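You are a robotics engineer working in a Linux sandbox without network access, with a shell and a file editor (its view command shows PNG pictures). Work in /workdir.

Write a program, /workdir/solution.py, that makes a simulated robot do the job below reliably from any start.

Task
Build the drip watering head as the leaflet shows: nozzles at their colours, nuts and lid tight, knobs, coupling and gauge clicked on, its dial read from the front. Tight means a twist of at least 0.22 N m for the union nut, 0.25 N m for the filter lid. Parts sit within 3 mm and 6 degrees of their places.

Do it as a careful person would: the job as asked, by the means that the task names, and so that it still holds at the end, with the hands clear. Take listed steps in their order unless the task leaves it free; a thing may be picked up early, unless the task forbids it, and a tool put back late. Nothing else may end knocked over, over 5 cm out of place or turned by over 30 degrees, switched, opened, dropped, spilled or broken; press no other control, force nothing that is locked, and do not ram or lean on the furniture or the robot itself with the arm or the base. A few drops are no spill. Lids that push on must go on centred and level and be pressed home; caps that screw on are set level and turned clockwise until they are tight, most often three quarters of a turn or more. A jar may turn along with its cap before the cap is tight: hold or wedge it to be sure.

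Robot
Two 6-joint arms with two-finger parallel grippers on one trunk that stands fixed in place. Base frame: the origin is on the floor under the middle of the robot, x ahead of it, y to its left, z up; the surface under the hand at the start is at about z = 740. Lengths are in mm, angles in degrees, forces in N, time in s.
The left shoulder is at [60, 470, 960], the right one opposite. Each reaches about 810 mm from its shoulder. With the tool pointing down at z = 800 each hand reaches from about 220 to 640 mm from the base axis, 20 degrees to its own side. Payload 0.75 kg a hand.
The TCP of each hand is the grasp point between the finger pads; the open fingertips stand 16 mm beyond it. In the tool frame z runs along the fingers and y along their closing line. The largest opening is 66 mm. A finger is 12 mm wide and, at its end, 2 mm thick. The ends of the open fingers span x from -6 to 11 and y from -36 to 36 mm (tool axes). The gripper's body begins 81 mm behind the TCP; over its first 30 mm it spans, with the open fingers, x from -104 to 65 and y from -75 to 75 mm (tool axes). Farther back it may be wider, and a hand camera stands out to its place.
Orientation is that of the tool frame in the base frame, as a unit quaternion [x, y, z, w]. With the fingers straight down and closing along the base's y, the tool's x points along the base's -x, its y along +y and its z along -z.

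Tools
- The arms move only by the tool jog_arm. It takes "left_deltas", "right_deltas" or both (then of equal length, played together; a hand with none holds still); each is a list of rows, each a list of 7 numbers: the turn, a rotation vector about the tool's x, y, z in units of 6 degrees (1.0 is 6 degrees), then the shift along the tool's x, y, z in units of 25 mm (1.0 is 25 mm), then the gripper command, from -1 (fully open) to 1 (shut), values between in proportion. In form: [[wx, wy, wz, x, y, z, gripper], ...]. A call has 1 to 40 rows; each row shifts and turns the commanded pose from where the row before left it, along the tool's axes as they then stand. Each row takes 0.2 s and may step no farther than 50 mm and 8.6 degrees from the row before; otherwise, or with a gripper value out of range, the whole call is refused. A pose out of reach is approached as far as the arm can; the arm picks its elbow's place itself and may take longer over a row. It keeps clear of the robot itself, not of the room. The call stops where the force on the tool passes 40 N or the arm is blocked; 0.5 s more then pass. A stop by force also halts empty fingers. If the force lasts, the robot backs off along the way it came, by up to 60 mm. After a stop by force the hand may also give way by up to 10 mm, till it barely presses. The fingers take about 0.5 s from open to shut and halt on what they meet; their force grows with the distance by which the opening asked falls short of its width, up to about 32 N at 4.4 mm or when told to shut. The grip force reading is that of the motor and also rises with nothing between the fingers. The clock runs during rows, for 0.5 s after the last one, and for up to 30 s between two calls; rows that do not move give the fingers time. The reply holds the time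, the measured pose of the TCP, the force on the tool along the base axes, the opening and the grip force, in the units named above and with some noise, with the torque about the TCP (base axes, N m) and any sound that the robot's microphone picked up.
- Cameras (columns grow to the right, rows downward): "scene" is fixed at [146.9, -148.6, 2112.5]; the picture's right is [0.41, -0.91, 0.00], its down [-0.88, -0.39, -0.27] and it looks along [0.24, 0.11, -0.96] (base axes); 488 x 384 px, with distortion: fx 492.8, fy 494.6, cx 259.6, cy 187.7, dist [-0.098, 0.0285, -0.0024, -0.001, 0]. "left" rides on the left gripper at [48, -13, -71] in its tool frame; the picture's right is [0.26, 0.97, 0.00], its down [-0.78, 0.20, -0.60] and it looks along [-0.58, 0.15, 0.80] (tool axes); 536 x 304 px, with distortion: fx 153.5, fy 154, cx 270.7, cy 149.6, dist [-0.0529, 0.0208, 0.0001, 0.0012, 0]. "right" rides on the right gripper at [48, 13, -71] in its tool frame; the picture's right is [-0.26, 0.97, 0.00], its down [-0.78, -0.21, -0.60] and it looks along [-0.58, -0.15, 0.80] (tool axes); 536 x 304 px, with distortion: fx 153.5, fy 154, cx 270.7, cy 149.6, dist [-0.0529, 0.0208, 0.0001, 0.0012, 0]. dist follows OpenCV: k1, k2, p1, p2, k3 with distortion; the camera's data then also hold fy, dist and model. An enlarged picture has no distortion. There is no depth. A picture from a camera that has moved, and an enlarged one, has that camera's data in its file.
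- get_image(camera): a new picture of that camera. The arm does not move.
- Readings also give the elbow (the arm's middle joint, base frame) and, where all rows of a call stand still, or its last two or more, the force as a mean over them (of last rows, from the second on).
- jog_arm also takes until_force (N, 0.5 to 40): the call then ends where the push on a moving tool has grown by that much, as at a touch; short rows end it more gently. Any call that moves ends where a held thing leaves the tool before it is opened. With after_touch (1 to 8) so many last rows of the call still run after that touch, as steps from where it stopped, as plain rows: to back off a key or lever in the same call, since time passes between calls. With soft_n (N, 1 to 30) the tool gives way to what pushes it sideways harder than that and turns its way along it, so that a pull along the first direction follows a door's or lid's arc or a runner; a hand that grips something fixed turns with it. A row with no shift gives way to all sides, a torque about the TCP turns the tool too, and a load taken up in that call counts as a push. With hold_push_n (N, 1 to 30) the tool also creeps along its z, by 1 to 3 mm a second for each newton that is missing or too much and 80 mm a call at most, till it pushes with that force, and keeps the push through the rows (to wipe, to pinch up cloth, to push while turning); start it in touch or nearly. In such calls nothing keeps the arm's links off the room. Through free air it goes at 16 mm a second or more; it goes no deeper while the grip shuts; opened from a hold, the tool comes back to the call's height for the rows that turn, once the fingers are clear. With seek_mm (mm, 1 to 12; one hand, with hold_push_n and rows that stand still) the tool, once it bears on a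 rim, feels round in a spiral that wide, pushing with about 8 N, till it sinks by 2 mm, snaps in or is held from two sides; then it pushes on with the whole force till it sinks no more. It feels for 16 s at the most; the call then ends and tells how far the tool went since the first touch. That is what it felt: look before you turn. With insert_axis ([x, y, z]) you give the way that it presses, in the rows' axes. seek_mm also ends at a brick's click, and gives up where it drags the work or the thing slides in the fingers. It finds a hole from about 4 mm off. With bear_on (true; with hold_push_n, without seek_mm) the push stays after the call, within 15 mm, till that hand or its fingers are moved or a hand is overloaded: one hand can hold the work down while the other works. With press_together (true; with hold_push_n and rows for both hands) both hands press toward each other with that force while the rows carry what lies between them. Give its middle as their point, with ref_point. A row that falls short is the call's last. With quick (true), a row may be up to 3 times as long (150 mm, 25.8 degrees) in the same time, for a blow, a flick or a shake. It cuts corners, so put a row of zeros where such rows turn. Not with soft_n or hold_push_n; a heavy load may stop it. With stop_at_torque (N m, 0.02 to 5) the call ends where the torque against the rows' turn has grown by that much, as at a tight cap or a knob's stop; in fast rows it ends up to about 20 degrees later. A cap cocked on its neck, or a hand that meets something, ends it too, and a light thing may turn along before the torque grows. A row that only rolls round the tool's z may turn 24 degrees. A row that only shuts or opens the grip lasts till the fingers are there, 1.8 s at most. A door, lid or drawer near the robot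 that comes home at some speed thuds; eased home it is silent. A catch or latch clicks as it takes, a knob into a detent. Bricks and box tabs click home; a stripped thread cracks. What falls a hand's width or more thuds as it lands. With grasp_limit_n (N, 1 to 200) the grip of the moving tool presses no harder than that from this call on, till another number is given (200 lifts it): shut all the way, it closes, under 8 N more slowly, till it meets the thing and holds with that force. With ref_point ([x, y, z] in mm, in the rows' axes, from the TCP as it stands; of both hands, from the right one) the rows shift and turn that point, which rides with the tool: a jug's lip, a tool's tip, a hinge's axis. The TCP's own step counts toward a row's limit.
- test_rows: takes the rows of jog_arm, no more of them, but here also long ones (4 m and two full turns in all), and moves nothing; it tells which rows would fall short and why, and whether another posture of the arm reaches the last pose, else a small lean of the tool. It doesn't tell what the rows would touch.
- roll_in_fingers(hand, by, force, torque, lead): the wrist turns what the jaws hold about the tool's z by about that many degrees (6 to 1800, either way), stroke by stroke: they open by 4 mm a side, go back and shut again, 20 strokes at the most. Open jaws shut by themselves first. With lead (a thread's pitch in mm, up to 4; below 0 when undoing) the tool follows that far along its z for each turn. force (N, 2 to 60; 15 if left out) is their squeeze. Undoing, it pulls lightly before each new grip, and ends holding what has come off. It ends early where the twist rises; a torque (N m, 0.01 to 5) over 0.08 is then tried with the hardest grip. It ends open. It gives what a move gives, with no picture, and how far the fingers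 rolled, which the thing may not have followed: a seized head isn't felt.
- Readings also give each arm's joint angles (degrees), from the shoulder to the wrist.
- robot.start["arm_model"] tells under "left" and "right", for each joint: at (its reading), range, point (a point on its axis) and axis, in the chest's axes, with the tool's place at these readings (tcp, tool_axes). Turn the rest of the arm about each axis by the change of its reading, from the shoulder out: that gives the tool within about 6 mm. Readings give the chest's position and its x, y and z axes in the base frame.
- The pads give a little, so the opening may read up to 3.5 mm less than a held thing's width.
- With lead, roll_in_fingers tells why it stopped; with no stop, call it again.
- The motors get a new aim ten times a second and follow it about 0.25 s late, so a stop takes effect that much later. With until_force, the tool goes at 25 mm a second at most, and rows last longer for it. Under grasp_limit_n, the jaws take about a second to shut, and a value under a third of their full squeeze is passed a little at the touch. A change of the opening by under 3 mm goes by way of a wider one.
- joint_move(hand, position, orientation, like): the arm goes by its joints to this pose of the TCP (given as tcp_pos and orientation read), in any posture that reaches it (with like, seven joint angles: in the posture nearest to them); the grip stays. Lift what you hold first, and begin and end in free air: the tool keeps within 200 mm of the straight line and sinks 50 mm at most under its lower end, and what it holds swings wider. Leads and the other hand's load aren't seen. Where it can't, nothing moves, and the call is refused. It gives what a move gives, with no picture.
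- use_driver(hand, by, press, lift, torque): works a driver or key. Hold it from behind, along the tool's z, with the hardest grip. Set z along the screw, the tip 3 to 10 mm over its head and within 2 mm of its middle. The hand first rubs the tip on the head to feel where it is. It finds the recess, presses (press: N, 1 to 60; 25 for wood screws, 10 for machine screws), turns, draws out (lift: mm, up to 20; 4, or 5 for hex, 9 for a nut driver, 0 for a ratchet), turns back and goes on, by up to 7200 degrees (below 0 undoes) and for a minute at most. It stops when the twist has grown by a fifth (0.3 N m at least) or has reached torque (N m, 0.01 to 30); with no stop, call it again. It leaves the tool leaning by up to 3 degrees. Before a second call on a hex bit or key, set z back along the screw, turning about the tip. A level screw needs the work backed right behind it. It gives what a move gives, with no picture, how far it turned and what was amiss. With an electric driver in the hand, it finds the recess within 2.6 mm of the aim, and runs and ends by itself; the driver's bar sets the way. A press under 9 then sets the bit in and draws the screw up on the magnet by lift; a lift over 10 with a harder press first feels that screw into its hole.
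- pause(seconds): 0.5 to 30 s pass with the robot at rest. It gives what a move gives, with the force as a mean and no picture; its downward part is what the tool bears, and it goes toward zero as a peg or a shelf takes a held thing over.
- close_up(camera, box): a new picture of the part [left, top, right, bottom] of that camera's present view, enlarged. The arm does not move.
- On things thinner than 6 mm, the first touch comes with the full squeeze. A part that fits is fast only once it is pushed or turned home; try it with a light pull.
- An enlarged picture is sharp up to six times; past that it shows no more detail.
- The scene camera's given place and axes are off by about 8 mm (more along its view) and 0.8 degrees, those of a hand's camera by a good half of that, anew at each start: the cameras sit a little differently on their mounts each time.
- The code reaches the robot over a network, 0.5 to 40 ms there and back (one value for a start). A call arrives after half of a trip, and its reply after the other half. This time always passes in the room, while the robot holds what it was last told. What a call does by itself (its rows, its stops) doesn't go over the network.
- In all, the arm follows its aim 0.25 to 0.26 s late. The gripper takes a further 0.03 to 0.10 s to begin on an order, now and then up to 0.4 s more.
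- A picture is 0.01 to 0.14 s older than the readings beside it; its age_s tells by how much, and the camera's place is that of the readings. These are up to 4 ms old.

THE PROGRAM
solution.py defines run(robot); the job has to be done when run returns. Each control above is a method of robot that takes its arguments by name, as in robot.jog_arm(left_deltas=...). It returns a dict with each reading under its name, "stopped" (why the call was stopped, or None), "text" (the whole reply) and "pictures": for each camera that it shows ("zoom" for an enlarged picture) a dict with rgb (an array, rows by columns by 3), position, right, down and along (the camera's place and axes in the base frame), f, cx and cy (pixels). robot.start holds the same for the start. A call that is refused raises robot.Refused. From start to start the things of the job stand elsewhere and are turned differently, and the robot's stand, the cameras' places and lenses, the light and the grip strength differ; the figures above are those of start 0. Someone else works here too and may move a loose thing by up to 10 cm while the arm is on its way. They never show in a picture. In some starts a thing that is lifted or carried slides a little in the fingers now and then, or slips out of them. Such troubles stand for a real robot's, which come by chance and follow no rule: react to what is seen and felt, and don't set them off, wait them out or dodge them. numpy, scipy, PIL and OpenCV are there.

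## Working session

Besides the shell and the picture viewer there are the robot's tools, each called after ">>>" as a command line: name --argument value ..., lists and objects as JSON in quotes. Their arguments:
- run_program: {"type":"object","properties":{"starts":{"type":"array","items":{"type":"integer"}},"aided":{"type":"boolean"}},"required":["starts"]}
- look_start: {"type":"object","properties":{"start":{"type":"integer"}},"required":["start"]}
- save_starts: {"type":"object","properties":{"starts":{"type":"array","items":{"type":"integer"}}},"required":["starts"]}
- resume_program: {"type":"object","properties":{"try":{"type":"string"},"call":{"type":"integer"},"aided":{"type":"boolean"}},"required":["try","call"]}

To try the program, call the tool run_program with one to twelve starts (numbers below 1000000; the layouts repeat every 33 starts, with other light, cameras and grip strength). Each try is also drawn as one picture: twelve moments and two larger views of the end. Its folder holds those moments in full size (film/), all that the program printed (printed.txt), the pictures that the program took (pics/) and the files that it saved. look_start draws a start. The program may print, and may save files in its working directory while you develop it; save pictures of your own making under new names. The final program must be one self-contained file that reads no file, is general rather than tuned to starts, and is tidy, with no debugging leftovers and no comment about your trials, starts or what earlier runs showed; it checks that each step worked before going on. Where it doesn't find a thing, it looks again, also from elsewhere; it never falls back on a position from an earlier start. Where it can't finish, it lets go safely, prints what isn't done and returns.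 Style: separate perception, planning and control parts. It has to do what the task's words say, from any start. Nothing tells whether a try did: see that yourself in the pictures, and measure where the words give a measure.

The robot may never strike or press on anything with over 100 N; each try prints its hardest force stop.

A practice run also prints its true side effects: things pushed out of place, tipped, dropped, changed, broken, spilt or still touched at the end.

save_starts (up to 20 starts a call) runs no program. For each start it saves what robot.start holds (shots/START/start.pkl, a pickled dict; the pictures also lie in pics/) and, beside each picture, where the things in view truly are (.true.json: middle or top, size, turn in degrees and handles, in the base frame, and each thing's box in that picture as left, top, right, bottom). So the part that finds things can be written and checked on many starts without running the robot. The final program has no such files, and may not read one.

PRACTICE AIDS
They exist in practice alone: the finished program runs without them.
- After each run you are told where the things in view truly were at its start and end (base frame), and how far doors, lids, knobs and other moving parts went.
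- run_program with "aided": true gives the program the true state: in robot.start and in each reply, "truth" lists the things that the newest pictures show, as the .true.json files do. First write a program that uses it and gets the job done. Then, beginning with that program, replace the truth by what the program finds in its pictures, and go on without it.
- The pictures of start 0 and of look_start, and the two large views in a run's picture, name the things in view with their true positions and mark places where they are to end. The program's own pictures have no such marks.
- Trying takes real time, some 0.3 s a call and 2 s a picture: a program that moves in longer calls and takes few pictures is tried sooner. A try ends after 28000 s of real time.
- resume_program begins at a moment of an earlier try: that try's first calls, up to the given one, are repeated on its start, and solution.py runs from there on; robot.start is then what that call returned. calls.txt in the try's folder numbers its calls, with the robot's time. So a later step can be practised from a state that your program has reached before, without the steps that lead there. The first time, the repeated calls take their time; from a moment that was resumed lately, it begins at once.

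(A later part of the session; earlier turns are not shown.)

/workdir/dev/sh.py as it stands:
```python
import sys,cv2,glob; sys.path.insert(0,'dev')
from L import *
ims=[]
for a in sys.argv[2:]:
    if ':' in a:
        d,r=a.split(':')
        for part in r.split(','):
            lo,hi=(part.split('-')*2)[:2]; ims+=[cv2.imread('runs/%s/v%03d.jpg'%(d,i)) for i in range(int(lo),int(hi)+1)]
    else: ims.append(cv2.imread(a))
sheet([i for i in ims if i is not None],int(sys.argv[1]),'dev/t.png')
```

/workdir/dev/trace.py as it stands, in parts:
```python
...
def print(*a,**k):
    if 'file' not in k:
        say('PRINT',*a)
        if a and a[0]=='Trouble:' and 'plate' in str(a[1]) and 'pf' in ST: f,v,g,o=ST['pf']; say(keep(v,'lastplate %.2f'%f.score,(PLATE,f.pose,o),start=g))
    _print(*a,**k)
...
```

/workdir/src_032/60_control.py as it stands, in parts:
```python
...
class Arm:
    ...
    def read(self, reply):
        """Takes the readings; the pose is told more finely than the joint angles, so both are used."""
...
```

```bash
cd /workdir; for s in 122 135; do echo "#### $s"; grep -n -B7 -A16 "not seen any more" runs/032_start$s/log.txt | grep -v "roll \|  plate 0.[6-9]" | cut -c1-260; done; echo; echo "### 107"; grep -n -B30 -A12 "does not go on" runs/032_start107/log.txt | grep -v "roll \|  plate 0.[6-9]" | cut -c1-260
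```

```text
#### 122
32- 122.2 find_parts ['screen 0.90 [341 124 770]', 'seal 0.80 [428 321 758]'] v30
33- 125.8 find_parts ['nut 1.00 [578 328 758]', 'nut 1.00 [559 401 759]', 'nut 1.00 [563 253 759]', 'nozzle 0.82 [494 324 769]', 'knob 0.96 [629 398 756]', 'knob 0.92 [632 328 754]', 'knob 1.00 [634 257 754]', 'nozzle 0.77 [492 395 770]', 'nozzle 0.82 [496 253
34- 125.8 READY Mark(x=np.float64(520.5672124902113), y=np.float64(37.51504865885098), z=740.0, yaw=np.float64(-86.88203856613184)) ['red', 'blue', 'yellow'] 17 ['lid 1.00 [ 540 -169  765]', 'nut 1.00 [566 251 757]', 'knob 1.00 [635 330 756]', 'knob 1.00 [636 
35- 125.8 ===== filter screen 0 call 71 real 129
36- 125.8  approach filter screen [343. 122. 771.] left pitch 0 cost 0.0 to [295. 240. 740.]
37- 132.0   part filter screen 0.89 at [344.7 122.3 742.3] tilt 0 d [ 1.7  0.2 -4.4] v32
38- 134.0   part filter screen 0.00 at [346.2 115.1 738.9] tilt 0 d [ 1.5 -7.3 -3.4] v33
39: 134.0 PRINT Trouble: the filter screen is not seen any more
40- 134.0 RECOVER call 75 
41- 134.0    left [345. 119. 816.] 46.1 v34
42- 143.2 find_plate 0.88 681 [522.  37. 741.] v35
43- 143.2 ===== filter screen 0 call 83 real 147
44- 143.2  approach filter screen [345. 122. 766.] left pitch 0 cost 0.0 to [295. 240. 740.]
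45- 148.7   part filter screen 0.00 at [344.2  94.1 751.4] tilt 0 d [ -0.5 -28.2   9.1] v36
46- 148.7 find_parts [] v37
47- 151.6 find_parts ['screen 0.82 [323 196 773]', 'nozzle 0.67 [493 322 771]', 'seal 0.88 [431 251 760]', 'seal 0.84 [430 321 758]'] v38
48- 151.6  drag [-105.8    -3.49    0.  ] Mark(x=np.float64(521.6057379928486), y=np.float64(36.97459158036021), z=740.0, yaw=np.float64(-86.86358898729698))
51- 162.2   settle [-1.6  2.5 -3.6 -0.3 -0.   0. ]
52- 166.6   sunk [-0.6  0.5  0.4  0.2  0.   0.2]
53- 172.1   sunk [ 1.4  0.5  0.4  0.1 -0.4  0. ]
54- 175.3    pull [(array([564., 125., 788.]), 31.4, [23.9, -14.0, -13.1]), (array([457., -45., 790.]), 26.2, [19.9, 20.1, -8.8])]
55- 177.0    pull [(array([542., 124., 788.]), 31.4, [20.5, -11.9, -11.5]), (array([438., -49., 791.]), 26.2, [20.1, 19.7, -8.0])]
#### 135
164- 572.7  turned 1151 True
166- 572.7   SEATED True True 0.94 105 [-0.   0.4  0.  -0.4 -0.7]  v105
167- 572.7 ===== hose coupling -78 call 335 real 665
168- 572.7  approach hose coupling [ 550. -266.  772.] right pitch 30 cost 6.0 to [402. 108. 789.]
169- 584.4   part hose coupling 0.83 at [ 548.  -266.6  745.9] tilt 0 d [-1.5 -0.5  0.1] v106
170- 586.5   part hose coupling 0.00 at [ 557.4 -267.1  746.8] tilt 0 d [ 9.3 -0.5  0.9] v107
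171: 586.5 PRINT Trouble: the hose coupling is not seen any more
172- 586.5 RECOVER call 340 
173- 586.5    right [ 550. -269.  820.] 43.0 v108
174- 601.1 find_plate 0.87 607 [326.  39. 740.] v109
175- 601.1 ===== hose coupling -78 call 349 real 693
176- 601.1  approach hose coupling [ 548. -267.  772.] right pitch 30 cost 5.9 to [402. 107. 789.]
177- 610.3   part hose coupling 0.00 at [ 528.8 -287.6  748. ] tilt 0 d [-19.3 -21.    2.1] v110
178- 610.3 find_parts ['gauge 0.79 [ 652 -226  763]'] v111
179- 616.0 find_parts ['coupling 0.74 [ 559 -177  774]'] v112
180- 618.5 find_parts ['coupling 0.62 [ 557 -177  778]'] v113
181- 622.1 find_parts ['coupling 0.73 [ 558 -179  774]'] v114
182- 624.8 find_parts [] v115
183- 624.8  approach hose coupling [ 559. -177.  774.] right pitch 30 cost 5.1 to [402. 107. 789.]
184- 629.2   part hose coupling 0.83 at [ 559.5 -173.2  745.8] tilt 0 d [ 0.5  4.  -2.1] v116
185- 631.3   part hose coupling 0.91 at [ 559.7 -172.8  746.5] tilt 1 d [0.1 0.4 0.7] v117
186- 635.1   sunk [-0.5 -0.4 -0.3 -0.1 -0.   0.1]
187- 636.1   closed 23.6 32.8

### 107
367-1059.0   held 0.74 89 change [ 0.2  0.1 -0.2 -0.3  0.3  0.1] gap 11.8 v192
369-1065.9   settle [ 0.9  0.5 -3.2 -0.2  0.1 -0.4]
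370-1069.4   lower False 57.0(0.5,-0.8) 56.7(1.0,-0.4) 56.7(0.2,-0.3)F3/2
371-1071.9   held 0.69 89 change [ 0.1 -0.1 -0.2  0.1  0.2 -0.1] gap 11.8 v194
373-1079.0   lower False 57.1(1.6,1.1) 55.9(1.1,0.9) 55.4(1.5,1.0) 55.2(1.2,1.0)F3/14
374-1081.5   held 0.78 89 change [ 0.1  0.  -0.1 -0.   0.2  0. ] gap 11.8 v196
376-1089.0   lower False 60.0(2.6,-0.0) 57.1(1.1,-0.1) 57.0(1.7,0.0) 56.9(1.6,0.0)F3/10
377-1091.5   held 0.74 89 change [ 0.1  0.  -0.1  0.   0.1 -0. ] gap 11.8 v198
379-1096.3   lower False 56.9(0.0,0.2) 56.7(0.3,0.3) 56.8(0.4,0.3)F3/2
380-1098.8   held 0.75 90 change [ 0.1  0.   0.5  0.1  1.1 -0.1] gap 11.8 v200
382-1105.7   settle [ 0.5 -1.3 -2.3 -1.3 -0.8  0. ]
383-1109.3   lower False 56.5(0.0,0.1) 56.3(1.5,0.5) 56.4(0.7,0.7)F3/3
384-1111.8   held 0.80 90 change [ 0.1 -0.  -0.  -0.   0.1 -0. ] gap 11.8 v202
386-1118.7   settle [-0.4 -1.3  0.5 -0.1  0.1 -0.8]
387-1123.3   lower False 57.1(0.8,0.9) 55.6(0.6,0.1) 55.3(0.8,-0.0) 55.2(0.7,-0.0)F3/19
388-1125.8   held 0.78 90 change [-0.   0.1  0.  -0.   0.   0. ] gap 11.8 v204
390-1135.9   lower False 56.8(0.8,1.1) 56.8(0.9,1.0) 56.9(0.8,0.9)F3/0
391-1138.3   held 0.76 89 change [ 0.  -0.1  0.   0.1  0.  -0. ] gap 11.8 v206
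393-1144.3   lower False 56.9(0.7,1.1) 55.9(1.7,1.6) 55.7(1.6,1.8) 56.2(0.6,1.9)F3/6
394-1146.8   held 0.76 89 change [ 0.  0.  0. -0.  0.  0.] gap 11.8 v208
396-1155.4   lower False 57.0(1.0,0.3) 56.6(1.7,-0.0) 56.6(1.5,0.0)F3/20
397:1156.4 PRINT Trouble: the yellow nozzle does not go on
398-1156.4 RECOVER call 867 
399-1156.4    left [ 257. -137.  833.] 11.8 v210
400-1170.5 find_plate 0.89 409 [315. -59. 739.] v211
401-1170.5  put_down
402-1180.0   held 0.78 90 change [-0.  -0.  -0.2  0.1  0.  -0. ] gap 11.8 v212
403-1181.8   settle [ 0.7 -0.5  1.4 -0.3 -0.3  0.4]
405-1199.6   SEATED True True 0.66 64 [-3.4 -3.3 15.1 -4.4  5.2] [1. 0.] v214
406-1199.6 ===== yellow nozzle 78.0 call 889 real 1513
407-1199.6  approach yellow nozzle [296. 119. 763.] right pitch 20 cost 2.4 to [ 257. -139.  795.]
408-1203.3   part yellow nozzle 0.91 at [301.4 123.3 740.1] tilt 0 d [ 5.5  4.3 -0.1] v215
409-1205.4   part yellow nozzle 0.92 at [301.  123.7 739.7] tilt 2 d [-0.4  0.4 -0.4] v216
```

```bash
cd /workdir; sed -n '352,367p;406,425p' runs/032_start107/log.txt | cut -c1-260; python3 dev/sh.py 3 032_start107:188-196,208-210
```

```text
1019.2   SEATED True True 0.89 53 [ 0.7  0.1  0.6 -1.8 -1.5]  v184
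1019.2 ===== yellow nozzle 78.0 call 731 real 1270
1019.2  approach yellow nozzle [513. 301. 767.] left pitch 25 cost 3.6 to [ 257. -141.  795.]
1024.0   part yellow nozzle 0.95 at [511.5 299.4 746.7] tilt 1 d [-1.2 -2.   2.6] v185
1025.9   part yellow nozzle 0.92 at [510.8 299.2 747.7] tilt 2 d [-0.6 -0.2  1. ] v186
1031.8   sunk [ 0.1 -1.  -0.4 -0.   0.1 -0.1]
1033.1   closed 11.8 19.6
1036.3   held 0.87 89 change [-1.1  0.5 -0.7 -0.3 -1.6  0.2] gap 11.8 v187
1036.3  insert 78.0
1043.6   held 0.77 90 change [ 0.   0.  -0.   0.   0.1 -0. ] gap 11.8 v188
1043.6   plate 0.88 617 d [ 0.3  0.3 -0.4  0.1 -0.1 -0.1] fresh v189
1045.9   held 0.74 89 change [-0.   0.   0.1 -0.   0.   0. ] gap 11.8 v190
1045.9   plate 0.86 549 d [ 0.   0.2 -0.4  0.1 -0.2  0. ]  v191
1052.8   settle [ 0.8  0.  -0.5  0.1 -0.4  1.4]
1056.4   lower False 56.8(0.8,0.7) 56.8(1.1,0.7) 56.8(0.8,0.6)F3/19
1059.0   held 0.74 89 change [ 0.2  0.1 -0.2 -0.3  0.3  0.1] gap 11.8 v192
1199.6 ===== yellow nozzle 78.0 call 889 real 1513
1199.6  approach yellow nozzle [296. 119. 763.] right pitch 20 cost 2.4 to [ 257. -139.  795.]
1203.3   part yellow nozzle 0.91 at [301.4 123.3 740.1] tilt 0 d [ 5.5  4.3 -0.1] v215
1205.4   part yellow nozzle 0.92 at [301.  123.7 739.7] tilt 2 d [-0.4  0.4 -0.4] v216
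1211.0   settle [-0.8 -0.8  0.2  0.1  0.2  0.5]
1213.3   sunk [-0.1 -0.  -1.9 -0.1  0.1  0.2]
1214.7   closed 11.8 20.2
1218.1   held 0.82 63 change [-4.2 -0.5 -3.7  0.8 -4.5 -0.3] gap 11.8 v217
1218.1  insert 78.0
1223.3   held 0.83 63 change [ 0.1  0.1 -0.1 -0.1 -0.   0. ] gap 11.8 v218
1223.3   plate 0.91 419 d [-0.3 -0.6  0.3 -0.  -0.1 -0.1] fresh v219
1225.6   held 0.85 62 change [-0.  -0.1  0.1  0.1  0.  -0. ] gap 11.8 v220
1225.6   plate 0.93 329 d [-0.2 -0.4  0.9  0.  -0.   0. ]  v221
1231.0   lower False 56.6(-0.6,-1.0) 56.6(0.4,-1.1) 56.4(0.4,-1.0)F3/3
1233.5   held 0.84 62 change [-0.  -0.1  0.   0.1  0.1 -0. ] gap 11.8 v222
1233.5   plate 0.90 320 d [-0.1 -0.1  0.7 -0.  -0.  -0.1]  v223
1245.1   lower False 56.7(-0.8,-0.9) 55.9(0.7,-0.8) 55.6(1.2,-0.9) 55.6(1.2,-0.9)F3/6
1247.6   held 0.74 61 change [ 0.9 -0.2 -0.4  0.5  3.  -0.1] gap 11.8 v224
1247.6   plate 0.89 314 d [-0.1 -0.1  0.5 -0.   0.   0. ]  v225
1258.0   lower False 56.8(1.1,0.9) 56.1(1.2,0.3) 56.0(1.3,0.2)F3/7
```

View /workdir/dev/t.png

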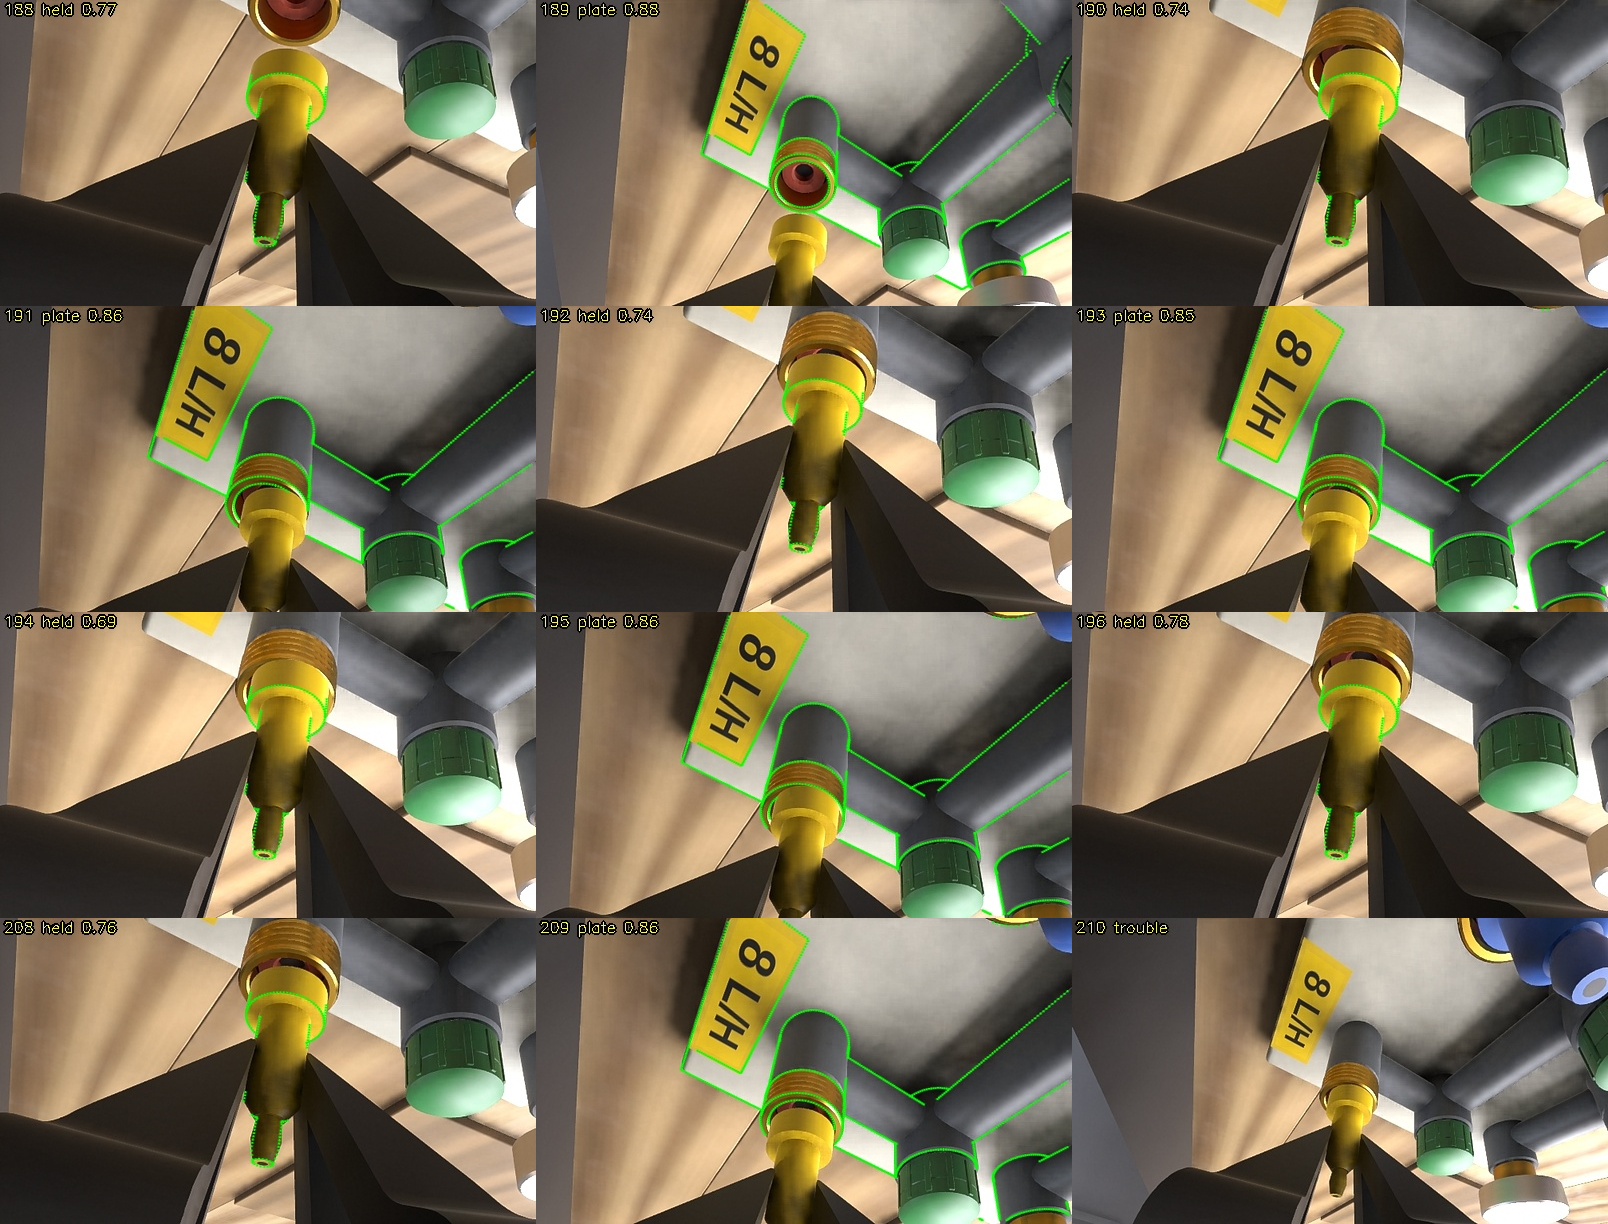

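```bash
cd /workdir; cat > dev/st2.py <<'E'
import re,sys,glob,collections
pat=sys.argv[1]; kinds=sys.argv[2:] 
for f in sorted(glob.glob('runs/%s*/log.txt'%pat)):
    L=open(f).read().split('\n'); cur=None
    for l in L:
        if ' approach ' in l: name=l.split('approach')[1].split('[')[0].strip(); how=' '.join(l.split(']')[1].split()[:3])
        if ' insert ' in l: cur=[]; 
        if 'lower' in l and any(k in name for k in kinds):
            steps=re.findall(r'(-?\d+\.\d)\((-?\d+\.\d),(-?\d+\.\d)\)(F\d+)?',l)
            print(f[5:17],name.split()[-1],how,l.split()[2][0],' '.join('%s(%s,%s)%s'%s for s in steps[:int(__import__("os").environ.get("N",4))]))
E
python3 dev/st2.py '03[12]' nozzle | cut -c1-200
```

```text
031_start111 nozzle left pitch 0 T 57.0(1.1,0.6) 54.0(0.6,0.1) 51.4(0.3,0.4) 50.8(2.1,0.3)
031_start111 nozzle left pitch 0 T 56.8(1.7,-1.1) 53.7(0.2,0.1) 52.2(1.8,0.4) 50.7(0.8,0.6)
031_start111 nozzle left pitch 0 T 55.9(0.5,-0.2) 55.6(0.6,-0.1) 53.0(0.4,0.2)F3 52.2(0.5,0.2)
031_start115 nozzle left pitch 10 F 61.1(0.5,-3.9) 55.5(0.7,-0.8) 55.5(0.7,-0.7) 55.5(0.7,-0.6)F3
031_start115 nozzle left pitch 10 F 55.8(0.8,0.2) 55.0(1.3,0.0) 54.7(1.4,0.0) 54.7(1.4,0.1)F3
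031_start115 nozzle left pitch 10 T 55.5(0.3,-0.6) 54.6(1.4,-0.7) 52.7(1.2,-0.5) 50.2(1.1,-0.4)
031_start115 nozzle left pitch 15 T 57.7(1.4,1.2) 54.8(0.3,0.4) 53.8(0.1,0.6) 51.8(-0.3,0.0)
031_start115 nozzle left pitch 20 T 56.7(0.0,0.4) 53.8(1.3,0.4) 51.0(1.2,0.5) 50.9(1.5,0.5)
031_start133 nozzle left pitch 0 T 57.8(0.9,-0.5) 53.3(0.4,0.0) 51.1(0.3,0.4) 50.7(0.7,0.3)
031_start133 nozzle left pitch 0 F 57.9(2.3,0.6) 55.1(1.2,-0.3) 54.9(1.4,-0.2) 54.9(1.3,-0.2)F3
031_start133 nozzle left pitch 0 T 56.7(2.6,-0.5) 55.2(0.9,-0.4) 51.6(0.6,0.2) 51.3(1.7,-0.0)
031_start133 nozzle left pitch 0 F 57.1(0.6,-0.9) 56.3(0.5,-0.5) 55.3(0.7,-0.6)F3 55.2(0.8,-0.5)F3
031_start133 nozzle left pitch 0 T 55.9(-0.6,-0.2) 53.2(0.4,0.7) 50.5(0.8,0.5) 50.3(1.1,0.6)
032_start101 nozzle left pitch 0 T 58.1(-0.1,0.2) 54.7(0.6,0.2) 51.6(0.5,0.1) 50.6(0.9,0.1)
032_start101 nozzle left pitch 0 T 58.0(0.5,0.3) 55.5(0.1,0.1) 53.9(0.1,-0.0) 53.4(0.9,0.1)
032_start101 nozzle left pitch 0 T 57.1(-0.3,0.0) 54.1(0.4,0.8) 51.2(0.9,0.8) 51.1(1.0,0.7)
032_start107 nozzle left pitch 0 T 56.4(-0.5,0.7) 55.4(1.3,0.2) 54.1(0.7,0.3) 53.9(0.7,0.4)
032_start107 nozzle left pitch 5 F 56.3(0.3,0.1) 55.3(1.4,-0.0) 54.9(1.0,-0.1) 54.9(1.0,-0.1)F3
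032_start107 nozzle left pitch 5 T 54.9(0.7,0.7) 53.5(0.5,0.8) 51.1(0.4,0.4) 50.6(0.7,0.4)
032_start107 nozzle left pitch 25 F 56.8(0.8,0.7) 56.8(1.1,0.7) 56.8(0.8,0.6)F3
032_start107 nozzle left pitch 25 F 57.0(0.5,-0.8) 56.7(1.0,-0.4) 56.7(0.2,-0.3)F3
032_start107 nozzle left pitch 25 F 57.1(1.6,1.1) 55.9(1.1,0.9) 55.4(1.5,1.0) 55.2(1.2,1.0)F3
032_start107 nozzle left pitch 25 F 60.0(2.6,-0.0) 57.1(1.1,-0.1) 57.0(1.7,0.0) 56.9(1.6,0.0)F3
032_start107 nozzle left pitch 25 F 56.9(0.0,0.2) 56.7(0.3,0.3) 56.8(0.4,0.3)F3
032_start107 nozzle left pitch 25 F 56.5(0.0,0.1) 56.3(1.5,0.5) 56.4(0.7,0.7)F3
032_start107 nozzle left pitch 25 F 57.1(0.8,0.9) 55.6(0.6,0.1) 55.3(0.8,-0.0) 55.2(0.7,-0.0)F3
032_start107 nozzle left pitch 25 F 56.8(0.8,1.1) 56.8(0.9,1.0) 56.9(0.8,0.9)F3
032_start107 nozzle left pitch 25 F 56.9(0.7,1.1) 55.9(1.7,1.6) 55.7(1.6,1.8) 56.2(0.6,1.9)F3
032_start107 nozzle left pitch 25 F 57.0(1.0,0.3) 56.6(1.7,-0.0) 56.6(1.5,0.0)F3
032_start107 nozzle right pitch 20 F 56.6(-0.6,-1.0) 56.6(0.4,-1.1) 56.4(0.4,-1.0)F3
032_start107 nozzle right pitch 20 F 56.7(-0.8,-0.9) 55.9(0.7,-0.8) 55.6(1.2,-0.9) 55.6(1.2,-0.9)F3
032_start107 nozzle right pitch 20 F 56.8(1.1,0.9) 56.1(1.2,0.3) 56.0(1.3,0.2)F3
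032_start107 nozzle right pitch 20 T 55.4(0.7,-0.8) 53.7(1.4,-0.8) 52.2(1.5,-1.1) 50.9(1.8,-1.2)
032_start122 nozzle left pitch 0 T 58.4(1.1,-0.9) 53.4(0.1,-0.1) 51.1(0.1,0.7) 50.9(0.5,0.6)
032_start122 nozzle left pitch 0 T 58.0(-0.1,0.8) 56.1(-0.9,0.8) 54.5(0.6,0.4) 54.5(1.1,0.4)
032_start122 nozzle left pitch 5 T 57.9(0.9,1.7) 53.6(0.6,0.5) 51.4(0.4,0.5) 51.3(1.8,0.4)
032_start135 nozzle left pitch 0 T 57.7(0.7,-1.2) 53.7(0.2,0.0) 51.0(0.0,0.3) 50.6(0.9,0.4)
032_start135 nozzle left pitch 0 T 56.5(0.2,1.7) 54.3(1.1,-0.1) 52.2(0.8,-0.2) 50.9(1.0,-0.2)
032_start135 nozzle left pitch 0 T 56.6(0.0,1.1) 53.6(-0.3,0.5) 51.5(-0.1,0.5) 51.4(0.0,0.5)
032_start139 nozzle left pitch 0 F 61.2(2.0,-0.7) 60.2(2.4,-0.9) 60.1(2.4,-0.8) 60.2(1.0,-0.8)F3
032_start139 nozzle left pitch 0 T 55.5(0.0,-0.4) 53.2(0.2,-0.4) 52.3(0.1,-0.3) 52.2(0.3,-0.3)
032_start139 nozzle left pitch 0 F 58.7(1.5,-0.3) 58.0(1.8,0.5) 56.1(-0.0,-0.0)F3 56.0(0.5,-0.3)F3
032_start139 nozzle left pitch 0 T 54.0(-0.2,-0.1) 51.0(1.3,-0.4) 50.7(1.3,-0.3) 50.8(1.2,-0.3)F3
032_start139 nozzle left pitch 0 T 57.5(1.3,-0.2) 53.1(0.9,-0.2) 51.1(1.0,0.0) 51.1(2.1,-0.1)
032_start146 nozzle left pitch 0 T 59.5(1.4,-0.2) 54.0(0.8,0.4) 51.2(1.5,0.5) 51.4(1.5,0.4)
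032_start146 nozzle left pitch 0 F 57.0(0.2,0.2) 56.5(0.9,0.5) 56.2(0.5,0.5)F3
032_start146 nozzle left pitch 0 T 55.4(1.0,0.1) 55.0(1.4,0.4) 52.7(0.1,0.3)F3 51.0(0.0,0.0)F3
032_start146 nozzle left pitch 0 T 56.3(-0.2,-0.2) 54.4(0.0,-0.2) 52.9(0.1,0.2) 50.9(0.9,0.2)
032_start157 nozzle left pitch 10 F 58.1(0.7,0.4) 56.5(-0.0,0.6)F3 56.5(-0.2,0.5)F3
032_start157 nozzle left pitch 10 T 54.2(0.6,0.4) 51.1(0.6,0.2) 51.0(1.4,0.3) 51.0(1.4,0.3)F3
032_start157 nozzle left pitch 0 F 57.0(-1.3,-0.6) 56.6(-0.7,-0.5) 56.7(-0.6,-0.5)F3
032_start157 nozzle left pitch 0 T 54.1(0.9,0.8) 53.5(1.7,0.5) 51.9(0.8,-0.2)F3 51.8(0.5,-0.3)F3
032_start157 nozzle left pitch 0 T 55.5(-0.3,0.0) 53.4(0.4,0.0) 50.5(0.4,0.3) 49.9(0.8,-0.1)
032_start162 nozzle left pitch 0 T 56.8(-0.7,1.0) 53.1(0.3,0.5) 51.1(0.5,0.6) 50.8(1.0,0.6)
032_start162 nozzle left pitch 0 T 55.3(0.3,-0.4) 51.4(1.3,-0.1) 51.4(1.3,-0.1) 51.3(1.4,-0.1)F3
032_start162 nozzle left pitch 0 T 56.2(-0.2,0.2) 55.3(1.1,-0.2) 51.4(-0.1,0.1) 51.4(0.7,0.3)
032_start166 nozzle left pitch 0 T 54.5(1.3,-0.3) 53.7(1.4,-0.0) 51.3(1.1,-0.2) 51.4(0.9,-0.2)
032_start166 nozzle left pitch 0 F 57.2(1.7,-1.4) 56.5(1.9,-0.8) 55.4(0.6,-0.4)F3 55.3(0.3,0.3)F3
032_start166 nozzle left pitch 0 T 56.0(0.0,-0.4) 54.4(0.5,-0.3) 53.1(0.8,-0.4) 51.8(1.6,-0.3)
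032_start166 nozzle left pitch 0 T 56.7(1.4,-1.3) 55.1(0.8,-0.2) 52.3(0.8,-0.2) 49.8(0.7,-0.0)
```

```bash
cd /workdir; ls runs | tr '\n' ' '; echo; grep -H "left the tool\|slipped" runs/0{28,29,30,31}*/log.txt | grep PRINT | cut -c1-170; cat > dev/st3.py <<'E'
import re,sys,glob,numpy as np
for f in sorted(glob.glob('runs/%s*/log.txt'%sys.argv[1])):
    n=0
    for l in open(f):
        if ' approach ' in l: name=l.split('approach')[1].split('[')[0].strip(); n=0
        if ' held ' in l and 'change' in l:
            n+=1; v=np.array([float(x) for x in re.findall(r'-?\d+\.?\d*',l.split('change')[1].split(']')[0])])
            if np.linalg.norm(v[:3])>(3.2 if n==1 else 1.2) or np.linalg.norm(v[3:])>(7 if n==1 else 3): print(f[5:17],name,n,l.strip())
E
python3 dev/st3.py '03[012]'
```

```text
002_start1 004_start7 005_start0 006_start0 006_start11 006_start16 006_start25 007_start11 007_start29 007_start44 008_start11 008_start29 009_start0 010_start3 011_start3 012_start16 012_start3 012_start8 013_start3 013_start8 014_start3 015_start3 016_start16 016_start3 017_start3 018_start11 018_start25 019_start11 019_start25 020_start11 020_start25 020_start44 020_start58 020_start77 020_start91 021_start11 021_start25 021_start58 021_start77 021_start91 022_start25 023_start25 023_start44 024_start25 024_start58 025_start124 025_start157 025_start190 025_start25 025_start58 025_start91 026_start124 026_start25 026_start58 026_start91 027_start124 027_start25 027_start58 027_start91 028_start0 028_start1 028_start16 028_start17 028_start19 028_start23 028_start28 028_start36 028_start6 028_start8 029_start0 029_start11 030_start11 031_start101 031_start107 031_start111 031_start115 031_start122 031_start133 032_start101 032_start107 032_start122 032_start135 032_start139 032_start146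 032_start151 032_start157 032_start162 032_start166 
runs/031_start111/log.txt: 236.9 PRINT Trouble: stopped in row 8 (right hand): the held thing left the tool; the commanded pose is now the measured one
runs/031_start122/log.txt: 428.6 PRINT Trouble: stopped in row 6 (left hand): the held thing left the tool; the commanded pose is now the measured one
031_start115 filter gasket 2 358.8   held 0.71 145 change [ 0.   1.  -2.1 -2.6 -2.   0.4] gap 4.6 v60
031_start115 red nozzle 4 1008.1   held 0.77 76 change [ 1.3  0.2 -0.6 -0.6  3.2  0.1] gap 11.5 v176
031_start122 filter lid 5 497.6   held 0.71 190 change [ 0.8  0.3 -0.9  0.5  0.8 -0.1] gap 56.6 v93
031_start122 filter lid 7 1613.8   held 0.74 186 change [ 0.8  0.1 -1.   0.   0.6  0. ] gap 55.0 v293
031_start122 filter lid 13 1692.5   held 0.73 176 change [-1.5 -0.3  1.5 -0.8 -1.2  0.2] gap 55.0 v307
031_start133 valve knob 1 706.5   held 0.84 141 change [-2.2  0.2  3.  -1.4 -1.8  0.5] gap 27.0 v119
032_start101 hose coupling 1 444.7   held 0.70 145 change [-8.4  0.5  4.6 -1.2  0.5  0.5] gap 23.4 v73
032_start101 union nut 2 1185.7   held 0.90 148 change [ 0.7 -0.2  1.9  0.2  0.4 -0. ] gap 34.3 v202
032_start107 yellow nozzle 1 1218.1   held 0.82 63 change [-4.2 -0.5 -3.7  0.8 -4.5 -0.3] gap 11.8 v217
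032_start107 yellow nozzle 5 1247.6   held 0.74 61 change [ 0.9 -0.2 -0.4  0.5  3.  -0.1] gap 11.8 v224
032_start107 union nut 2 1577.8   held 0.89 153 change [ 1.8 -0.1  3.6  0.1  1.8 -0. ] gap 34.2 v259
032_start135 union nut 2 1529.6   held 0.89 139 change [-0.  -0.2  4.2  0.3  1.3 -0. ] gap 34.0 v296
032_start139 valve knob 3 722.6   held 0.78 130 change [-0.5 -0.2 -0.1  0.7 -3.1 -0. ] gap 26.9 v121
032_start146 yellow nozzle 1 872.7   held 0.75 67 change [-0.7  0.5 -3.1 -0.9 -1.1 -0. ] gap 11.6 v179
032_start151 filter gasket 1 276.6   held 0.89 129 change [-0.  -1.2  5.  10.1 -1.2 -0.9] gap 2.5 v54
032_start151 valve knob 1 593.9   held 0.97 122 change [-3.9  0.6  0.9 -1.9 -0.8  1.1] gap 26.6 v101
032_start162 valve knob 2 730.4   held 0.86 114 change [-0.1 -0.2  2.4  0.6 -4.3 -0.1] gap 26.4 v113
032_start162 rubber seal 1 965.7   held 0.91 154 change [-0.2 -0.2 -2.2  8.8 -0.9 -0.1] gap 18.5 v162
032_start162 blue nozzle 2 1050.6   held 0.78 68 change [ 0.3 -0.1  2.   0.1 -0.2  0. ] gap 11.7 v181
```

```bash
cd /workdir; N=9 python3 dev/st2.py '03[12]' knob | cut -c1-210 | sed 's/_start/_/; s/ pitch//; s/knob //'; N=7 python3 dev/st2.py '03[12]' coupling gauge | cut -c1-190| sed 's/_start/_/; s/ pitch//'
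```

```text
031_111 left 20 T 57.2(-1.1,-0.3) 56.8(-0.5,0.1) 56.0(-0.5,-0.2)F3 56.4(-0.7,-0.3)F3 56.5(-0.8,-0.2)F6 54.9(-2.0,-0.1)F9 48.9(-3.7,-0.6)F9 48.0(-2.3,-0.8)F6 47.0(-1.9,-0.6)F6
031_111 left 15 T 61.5(-0.2,1.9) 59.6(1.9,1.5) 59.4(1.7,1.2) 59.1(-0.5,1.2)F3 57.8(-1.6,0.4)F6 51.0(-1.9,-0.5)F6 49.9(-1.2,-0.1)F3 49.9(-0.7,-0.3)F3 49.5(-0.7,-0.3)F6
031_111 left 10 T 61.5(-1.2,-0.4) 59.0(-0.1,-0.5) 54.8(-0.5,-0.2) 51.8(-0.2,-0.3) 47.8(-0.8,-0.0)
031_115 left 20 T 61.1(0.5,0.2) 59.9(1.1,-0.3) 55.7(-0.5,0.3) 51.7(-0.5,-0.4) 48.4(-0.1,-0.3) 46.9(0.1,-0.5)
031_115 left 15 T 60.9(-0.6,-0.1) 60.5(-0.3,-0.9) 57.5(-1.9,-0.9)F3 55.1(-1.0,-1.1) 53.0(-1.1,-0.8) 50.1(-0.8,-0.1) 48.7(-0.5,-0.4) 48.5(-0.0,-0.6) 47.6(-0.9,-0.8)F3
031_115 left 10 T 58.2(0.9,-0.1) 57.7(0.9,-0.6) 57.6(0.3,-0.6)F3 55.8(-0.8,-0.2)F6 53.5(-1.2,-0.4)F6 48.4(-1.3,-0.9)F6
031_133 left 25 T 60.0(1.3,-0.3) 59.6(1.4,0.1) 57.4(-1.4,-0.2)F3 54.5(-1.3,0.3)F3 53.7(-0.1,0.3) 53.5(-1.0,0.1)F3 48.8(-1.5,0.3)F6 49.2(-0.4,0.4)F3 48.1(-1.0,0.3)F6
031_133 left 20 T 61.5(1.8,0.7) 60.5(2.3,1.0) 54.7(-0.4,0.1) 49.2(-0.1,0.7) 47.6(-0.3,0.6)
031_133 left 20 T 61.9(0.8,-0.5) 58.7(0.3,-0.7) 55.7(0.3,0.4) 53.3(0.5,0.3) 50.0(0.5,0.5) 47.3(0.1,0.7)
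032_101 left 20 T 58.9(-0.9,-0.2) 56.7(-0.9,0.0) 55.4(-0.0,-0.4) 53.6(-0.1,-0.2) 51.4(0.0,-0.4) 49.3(0.2,-0.3) 47.8(0.2,-0.3) 46.9(0.6,-0.2)
032_101 left 15 T 61.6(2.1,0.1) 59.4(1.3,0.0) 56.1(-0.5,0.4) 53.1(-0.1,0.2) 50.1(0.1,-0.1) 49.3(0.5,-0.7) 48.1(1.2,-0.4) 46.9(0.6,-0.1)
032_101 left 10 T 61.0(0.9,0.0) 57.9(-0.3,0.1) 55.9(0.5,-0.2) 53.5(0.2,-0.1) 50.2(-0.4,0.0) 49.5(0.8,0.1) 48.6(-0.4,0.0)F3 47.8(-0.2,-0.2)F3 46.8(0.3,0.1)F6
032_107 left 15 T 60.6(-0.6,0.5) 58.1(-0.0,0.5) 56.2(-0.0,0.2) 54.6(0.1,0.2) 53.0(-0.1,-0.1) 51.1(-0.3,0.3) 49.2(0.4,0.2) 48.2(0.3,-0.1) 47.5(0.8,0.0)
032_107 left 20 T 62.5(1.2,-1.4) 58.3(-3.1,-1.1)F3 57.7(0.9,-1.3) 56.4(-0.3,0.2)F3 54.9(-0.4,0.2)F3 54.7(-0.2,0.1)F3 54.6(-0.2,-0.1)F6 54.2(-0.4,0.1)F9 53.1(-0.8,0.1)F12
032_107 left 30 T 58.3(-1.6,-0.5) 56.1(-0.5,0.1) 56.2(0.1,0.3) 55.5(-0.7,0.4)F3 55.1(-0.9,0.4)F6 54.2(-2.3,0.4)F9 48.9(-2.4,0.5)F9 49.0(-2.2,0.4)F6 48.8(-2.2,0.5)F9
032_122 left 15 F 60.1(2.0,-0.8) 60.0(1.9,-0.6) 57.5(-1.5,-1.0)F3 56.4(-1.1,-0.5)F3 55.9(-0.7,-0.3)F3 55.7(-0.5,-0.3)F6 55.5(-0.6,-0.2)F9
032_122 left 15 T 61.5(-0.8,-0.7) 59.1(-1.3,-0.8) 57.2(-1.2,-0.6) 56.0(-0.7,0.1) 54.1(0.3,-0.0) 51.3(-0.1,-0.2) 49.4(0.0,-0.1) 47.9(0.3,-0.5) 46.8(0.5,-0.1)
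032_122 left 10 T 61.9(-1.3,-0.2) 57.5(-1.9,-0.4) 53.1(0.3,0.0) 52.1(0.5,-0.5) 49.0(-0.5,-0.2) 47.2(-0.1,-0.3)
032_122 left 10 T 63.1(1.0,-1.0) 61.7(1.2,-0.8) 61.5(1.7,1.4) 57.7(-1.5,-0.8)F3 52.8(-0.4,-0.3) 52.0(0.9,0.0) 51.9(1.0,0.0) 48.6(-0.4,-0.4)F3 47.2(0.3,-0.1)
032_135 left 25 T 59.8(-1.3,-0.5) 57.5(0.2,-1.3) 56.3(0.8,-0.6) 55.0(0.9,-0.6) 53.2(0.2,-0.3) 51.0(-0.1,-0.0) 49.3(-0.0,-0.5) 47.7(0.4,0.1)
032_135 left 15 T 60.3(-0.8,-0.2) 57.3(-1.3,-0.3) 55.3(0.4,-0.5) 53.0(-0.3,-0.1) 50.5(-0.4,-0.0) 48.1(-0.3,-0.1) 46.9(0.4,0.0)
032_135 left 10 T 60.8(0.2,-0.6) 57.6(-0.8,-0.5) 55.6(-0.2,-0.2) 53.4(-0.3,-0.1) 51.4(-0.1,0.3) 48.9(0.3,0.1) 48.4(0.3,0.0) 48.4(0.3,0.1)F3 47.4(0.0,0.1)F6
032_139 left 15 T 58.5(0.6,1.0) 58.2(0.7,0.9) 56.8(-0.9,0.3)F3 52.9(-0.6,0.2)F3 49.0(-0.5,-0.0) 47.6(0.2,0.3)
032_139 left 5 T 58.5(-2.2,-2.2) 57.3(-1.0,-0.8) 55.6(-0.5,-0.6) 55.3(0.2,-0.6) 53.4(-0.7,-0.5)F3 53.4(-0.7,-0.5)F3 52.9(-0.6,-0.5)F6 47.8(-0.6,-0.0)F9
032_139 left 10 T 59.1(-0.3,-1.4) 55.8(-0.5,0.1) 52.6(-1.1,0.3) 48.5(-1.0,0.2) 46.9(-0.3,0.5)
032_146 left 20 T 60.8(-0.1,-0.6) 57.9(0.1,-0.7) 54.7(0.3,0.1) 52.8(0.1,0.7) 51.1(0.1,0.4) 48.6(0.1,0.5) 47.8(0.3,0.4) 47.7(0.4,0.6)F3 47.1(0.4,0.6)F6
032_146 left 10 T 61.8(0.5,-0.1) 61.9(1.4,-0.9) 59.2(-0.9,-1.0)F3 54.4(-0.4,-0.4) 51.1(0.8,-0.2) 50.9(0.8,-0.2) 48.5(-0.3,-0.1)F3 47.5(0.2,-0.1)F3
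032_146 left 10 T 60.3(-0.6,0.1) 56.9(-0.6,0.2) 53.9(-0.7,0.2) 50.8(-0.5,-0.3) 48.0(-0.2,-0.2) 46.8(-0.1,-0.1)
032_151 left 30 T 59.5(0.9,-0.7) 58.4(0.6,-1.5) 56.9(0.2,-1.5) 55.7(0.6,-0.7) 54.8(0.5,-0.8) 53.7(0.6,-0.7) 52.2(0.8,-0.6) 51.2(0.6,-0.7) 51.1(0.8,-0.7)
032_151 left 25 T 63.1(0.8,-0.2) 61.2(-2.6,0.3)F3 58.4(-4.3,2.0)F3 58.3(-2.4,-0.4) 58.3(-2.4,-0.3)F3 58.3(-2.4,-0.1)F6 56.3(-4.7,0.5)F9 53.4(-7.5,0.5)F9 52.4(-7.7,0.5)F6
032_151 left 15 T 62.9(0.1,-0.6) 58.3(-0.7,-0.8) 56.2(-0.2,-0.4) 54.3(1.1,-0.4) 53.4(1.1,-0.7) 53.0(1.3,-0.6) 52.9(1.3,-0.6)F3 52.8(0.6,-0.9)F6 52.8(0.7,-0.8)F9
032_157 left 15 T 60.7(0.1,-1.0) 60.7(0.4,-0.2) 57.5(-2.5,-0.8)F3 54.3(-0.3,-0.0) 51.2(-0.1,-0.1) 48.1(-0.1,-0.3) 46.6(0.4,-0.2)
032_157 left 15 T 64.9(0.8,-1.4) 62.4(-2.3,-0.3)F3 57.2(-3.4,0.8)F3 54.1(1.3,0.4) 53.7(0.9,0.0) 52.8(0.2,0.1)F3 52.7(0.4,0.2)F3 52.3(0.1,0.1)F6 49.9(-0.2,0.5)F9
032_157 left 10 T 60.5(0.8,-1.1) 57.0(0.0,-1.0) 53.7(-0.1,-0.3) 51.2(0.5,-0.9) 47.5(0.4,-1.0) 46.0(0.7,-0.5)
032_162 left 20 T 61.0(0.6,-1.2) 58.2(0.6,-1.0) 56.5(0.3,-0.8) 53.9(0.5,0.0) 51.0(0.6,-0.1) 48.9(0.2,-0.3) 48.0(0.8,-0.4) 47.2(1.0,-0.0)
032_162 left 15 T 63.1(-0.4,0.8) 60.5(0.2,-0.9) 57.4(-0.9,-0.6) 55.2(-0.3,-0.3) 54.1(0.6,-0.1) 52.9(0.2,0.2) 52.2(0.3,-0.2) 52.1(0.1,-0.1)F3 50.6(-0.3,-0.2)F6
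032_162 left 10 T 61.9(0.2,0.0) 60.4(-0.6,0.1) 60.3(-0.4,0.1) 57.7(-2.2,-0.0)F3 56.3(-1.3,-0.1) 53.3(-0.0,0.4) 50.0(-0.4,0.1) 47.7(0.2,-0.1)
032_166 left 25 F 57.9(1.8,-0.5) 58.1(2.8,0.2) 57.0(-0.4,-0.4)F3 56.6(0.0,1.0)F3 56.4(-0.2,0.2)F6 55.9(-1.1,0.2)F9
032_166 left 25 T 60.2(-0.4,0.1) 58.3(1.1,-0.1) 57.7(1.0,-0.2) 56.7(-0.9,-0.1)F3 56.8(0.1,0.1)F3 55.8(-1.3,-0.2)F6 50.8(-1.7,-0.2)F6 48.3(-1.1,0.4)F3 47.9(-0.7,0.3)F3
032_166 left 20 T 56.2(-0.2,0.4) 53.4(0.8,0.1) 50.6(0.4,0.2) 48.0(0.2,0.7) 46.9(0.7,0.4)
032_166 left 20 T 58.5(-1.3,1.0) 56.9(0.7,0.7) 55.2(0.0,1.1) 52.8(0.2,0.8) 51.0(0.1,0.9) 49.0(0.2,0.8) 48.0(0.5,0.9) 46.9(0.6,0.7)
031_111 coupling right 5 T 65.0(-0.8,0.1) 63.7(1.7,-0.0) 61.5(-0.4,-0.5) 59.8(-0.3,1.0) 57.7(0.1,0.6) 57.4(0.1,0.5) 57.3(0.1,0.6)F3
031_111 gauge right 0 T 56.6(-1.0,-0.0) 52.6(-1.7,-0.1) 49.7(-1.9,0.0) 49.6(-1.5,0.1) 48.8(-1.2,0.4)F3 48.8(-1.3,0.3)F3 47.8(-1.7,-0.1)F6
031_115 coupling right 5 T 62.8(-1.9,-1.1) 61.6(-1.4,-1.0) 60.5(-1.5,-1.1) 59.6(-1.8,-0.8) 58.6(-0.3,-0.5) 58.4(-0.4,-0.4) 58.4(-1.0,-0.3)F3
031_115 gauge right 30 T 54.7(-1.3,0.9) 49.5(-0.9,0.4) 47.2(-0.6,-0.0) 46.2(-0.7,0.3)
031_133 coupling right 20 T 59.7(-1.4,0.5) 57.7(0.1,0.4) 57.2(-0.0,0.5) 57.2(0.0,0.4)F3 52.6(-3.4,0.6)F6 50.8(-1.9,0.7)F3 50.6(-1.3,0.7)F3
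031_133 gauge right 5 T 55.7(-2.4,0.1) 51.4(-0.4,0.1) 50.6(-0.2,0.5) 50.3(-0.3,0.5) 48.7(-1.7,-0.1)F3 48.6(-0.8,0.1)F3 44.8(-0.5,0.2)F6
032_101 coupling right 30 T 62.4(0.4,-0.3) 58.6(-0.5,0.5) 58.3(0.2,0.3) 57.7(0.1,0.5)F3 54.3(-3.3,0.2)F6 51.3(-2.6,0.2)F3 51.9(1.2,0.2)
032_101 gauge right 20 T 59.8(0.0,0.3) 56.8(0.4,0.8) 53.6(0.8,0.7) 53.0(1.2,0.6) 52.7(-0.1,0.4)F3 52.1(-0.1,0.3)F6 51.2(-1.6,0.1)F9
032_107 coupling right 10 T 60.6(-1.0,-0.1) 58.9(-0.7,0.1) 58.3(-0.4,-0.0) 58.0(-0.6,0.0)F3 52.4(-2.1,0.1)F6 51.9(-1.7,0.1)F3 51.8(-1.7,0.0)F6
032_107 gauge right 10 T 57.8(-2.1,-0.3) 53.6(-0.9,1.1) 53.8(0.3,1.3) 52.1(-1.2,1.0)F3 52.1(-1.1,1.0)F3 51.9(-0.8,0.6)F6 51.0(-0.9,0.9)F9
032_122 coupling right 30 T 66.2(-0.2,1.5) 64.6(0.4,-1.1) 61.4(0.5,0.7) 58.6(-0.2,0.1) 57.9(0.6,0.1) 57.4(0.5,0.2)F3 54.7(-3.5,0.3)F6
032_122 gauge right 20 T 61.4(-0.9,2.8) 57.0(-0.8,1.1) 51.2(-1.7,0.7) 47.3(-0.4,0.7) 46.1(-0.5,0.5)
032_135 coupling right 30 T 62.9(-0.7,1.1) 59.1(-0.4,0.2) 57.2(0.2,0.3) 56.5(1.2,0.3) 56.3(0.6,0.3)F3 53.3(-2.7,0.0)F6 51.2(-1.9,0.2)F3
032_135 gauge right 25 T 57.6(-1.4,0.0) 54.7(-0.7,0.1) 52.3(-0.6,-0.1) 49.9(-0.3,-0.1) 47.3(-0.2,-0.0) 46.9(0.5,-0.3) 45.9(0.4,0.4)F3
032_139 coupling right 25 T 65.9(-0.2,-0.3) 65.8(-0.1,-0.4) 64.3(-1.5,-0.4)F3 63.4(-1.8,-0.3)F3 57.3(-3.2,0.7)F3 56.4(-0.7,0.5) 56.4(-0.3,0.6)
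032_139 gauge right 25 T 58.9(0.7,-1.3) 57.3(-0.3,0.4) 53.7(-0.5,-0.7) 49.7(-0.5,-0.5) 49.2(-0.9,0.6) 46.4(-1.4,-0.3)F3 45.5(-1.0,-0.3)
032_146 coupling right 10 T 64.6(-2.0,0.4) 61.9(-1.8,0.3) 61.0(-1.5,0.3) 58.7(-0.9,0.4) 58.5(-0.9,0.4) 57.9(-1.0,0.5)F3 55.2(-2.5,0.4)F6
032_146 gauge right 15 T 62.2(-0.4,-0.3) 59.5(0.7,-0.8) 59.1(1.3,-0.6) 57.3(-0.9,0.1)F3 53.9(-0.8,-0.3)F3 51.3(-0.2,0.4) 48.6(-0.4,0.3)
032_151 coupling right 5 F 65.0(0.1,-1.4) 65.5(0.9,-2.9) 64.1(-0.5,-2.2)F3 64.3(-0.4,-2.3)F3 64.1(-0.8,-2.3)F6 64.0(-0.5,-2.4)F9
032_151 coupling right 5 T 66.8(0.4,-1.5) 62.9(0.7,0.1) 62.1(1.7,0.5) 58.4(1.0,0.7) 58.2(1.0,0.7) 58.1(0.9,0.7)F3 54.5(-0.8,0.8)F6
032_151 gauge right 20 T 57.4(-3.1,-0.2) 54.9(-1.2,-0.3) 51.0(-1.8,-0.1) 47.6(-1.1,0.3) 45.9(-1.3,0.3)
032_157 coupling right 0 T 65.8(0.1,0.5) 62.9(-0.2,0.5) 59.4(-1.1,0.4) 59.2(0.6,0.7) 56.7(-1.0,0.5)F3 55.2(-0.5,0.5)F3 55.3(-0.6,0.5)F3
032_157 gauge right 15 T 57.2(-0.9,-0.8) 54.6(-0.8,-0.3) 54.6(-0.6,-0.1) 51.7(-1.8,-0.3)F3 49.7(-0.8,-0.1) 46.9(-1.5,-0.1) 46.8(-0.8,-0.0)
032_162 coupling right 30 T 67.7(0.0,-0.6) 62.8(-1.6,-0.4) 61.9(-0.5,-0.2) 58.6(0.3,0.5) 58.4(0.3,0.5) 57.9(0.2,0.4)F3 54.9(-1.7,0.7)F6
032_162 gauge right 20 T 60.2(-1.4,1.4) 58.0(-1.1,1.5) 56.2(-0.8,1.0) 54.7(-0.4,1.3) 54.0(-0.4,1.1) 51.2(-1.4,0.5)F3 49.9(-0.2,1.0)
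032_166 coupling right 10 T 68.2(0.5,0.8) 65.1(-1.1,2.1) 60.3(0.2,1.0) 60.0(-0.5,1.3) 59.8(-0.5,1.3)F3 58.8(-1.0,0.9)F6 57.8(-1.3,0.6)F6
032_166 gauge right 0 T 57.0(-0.5,-0.1) 56.6(1.4,0.5) 56.6(1.1,0.5)F3 55.7(0.0,0.3)F6 55.5(-0.5,0.1)F6 53.1(-1.1,0.2)F9 46.0(-1.1,0.0)F9
```

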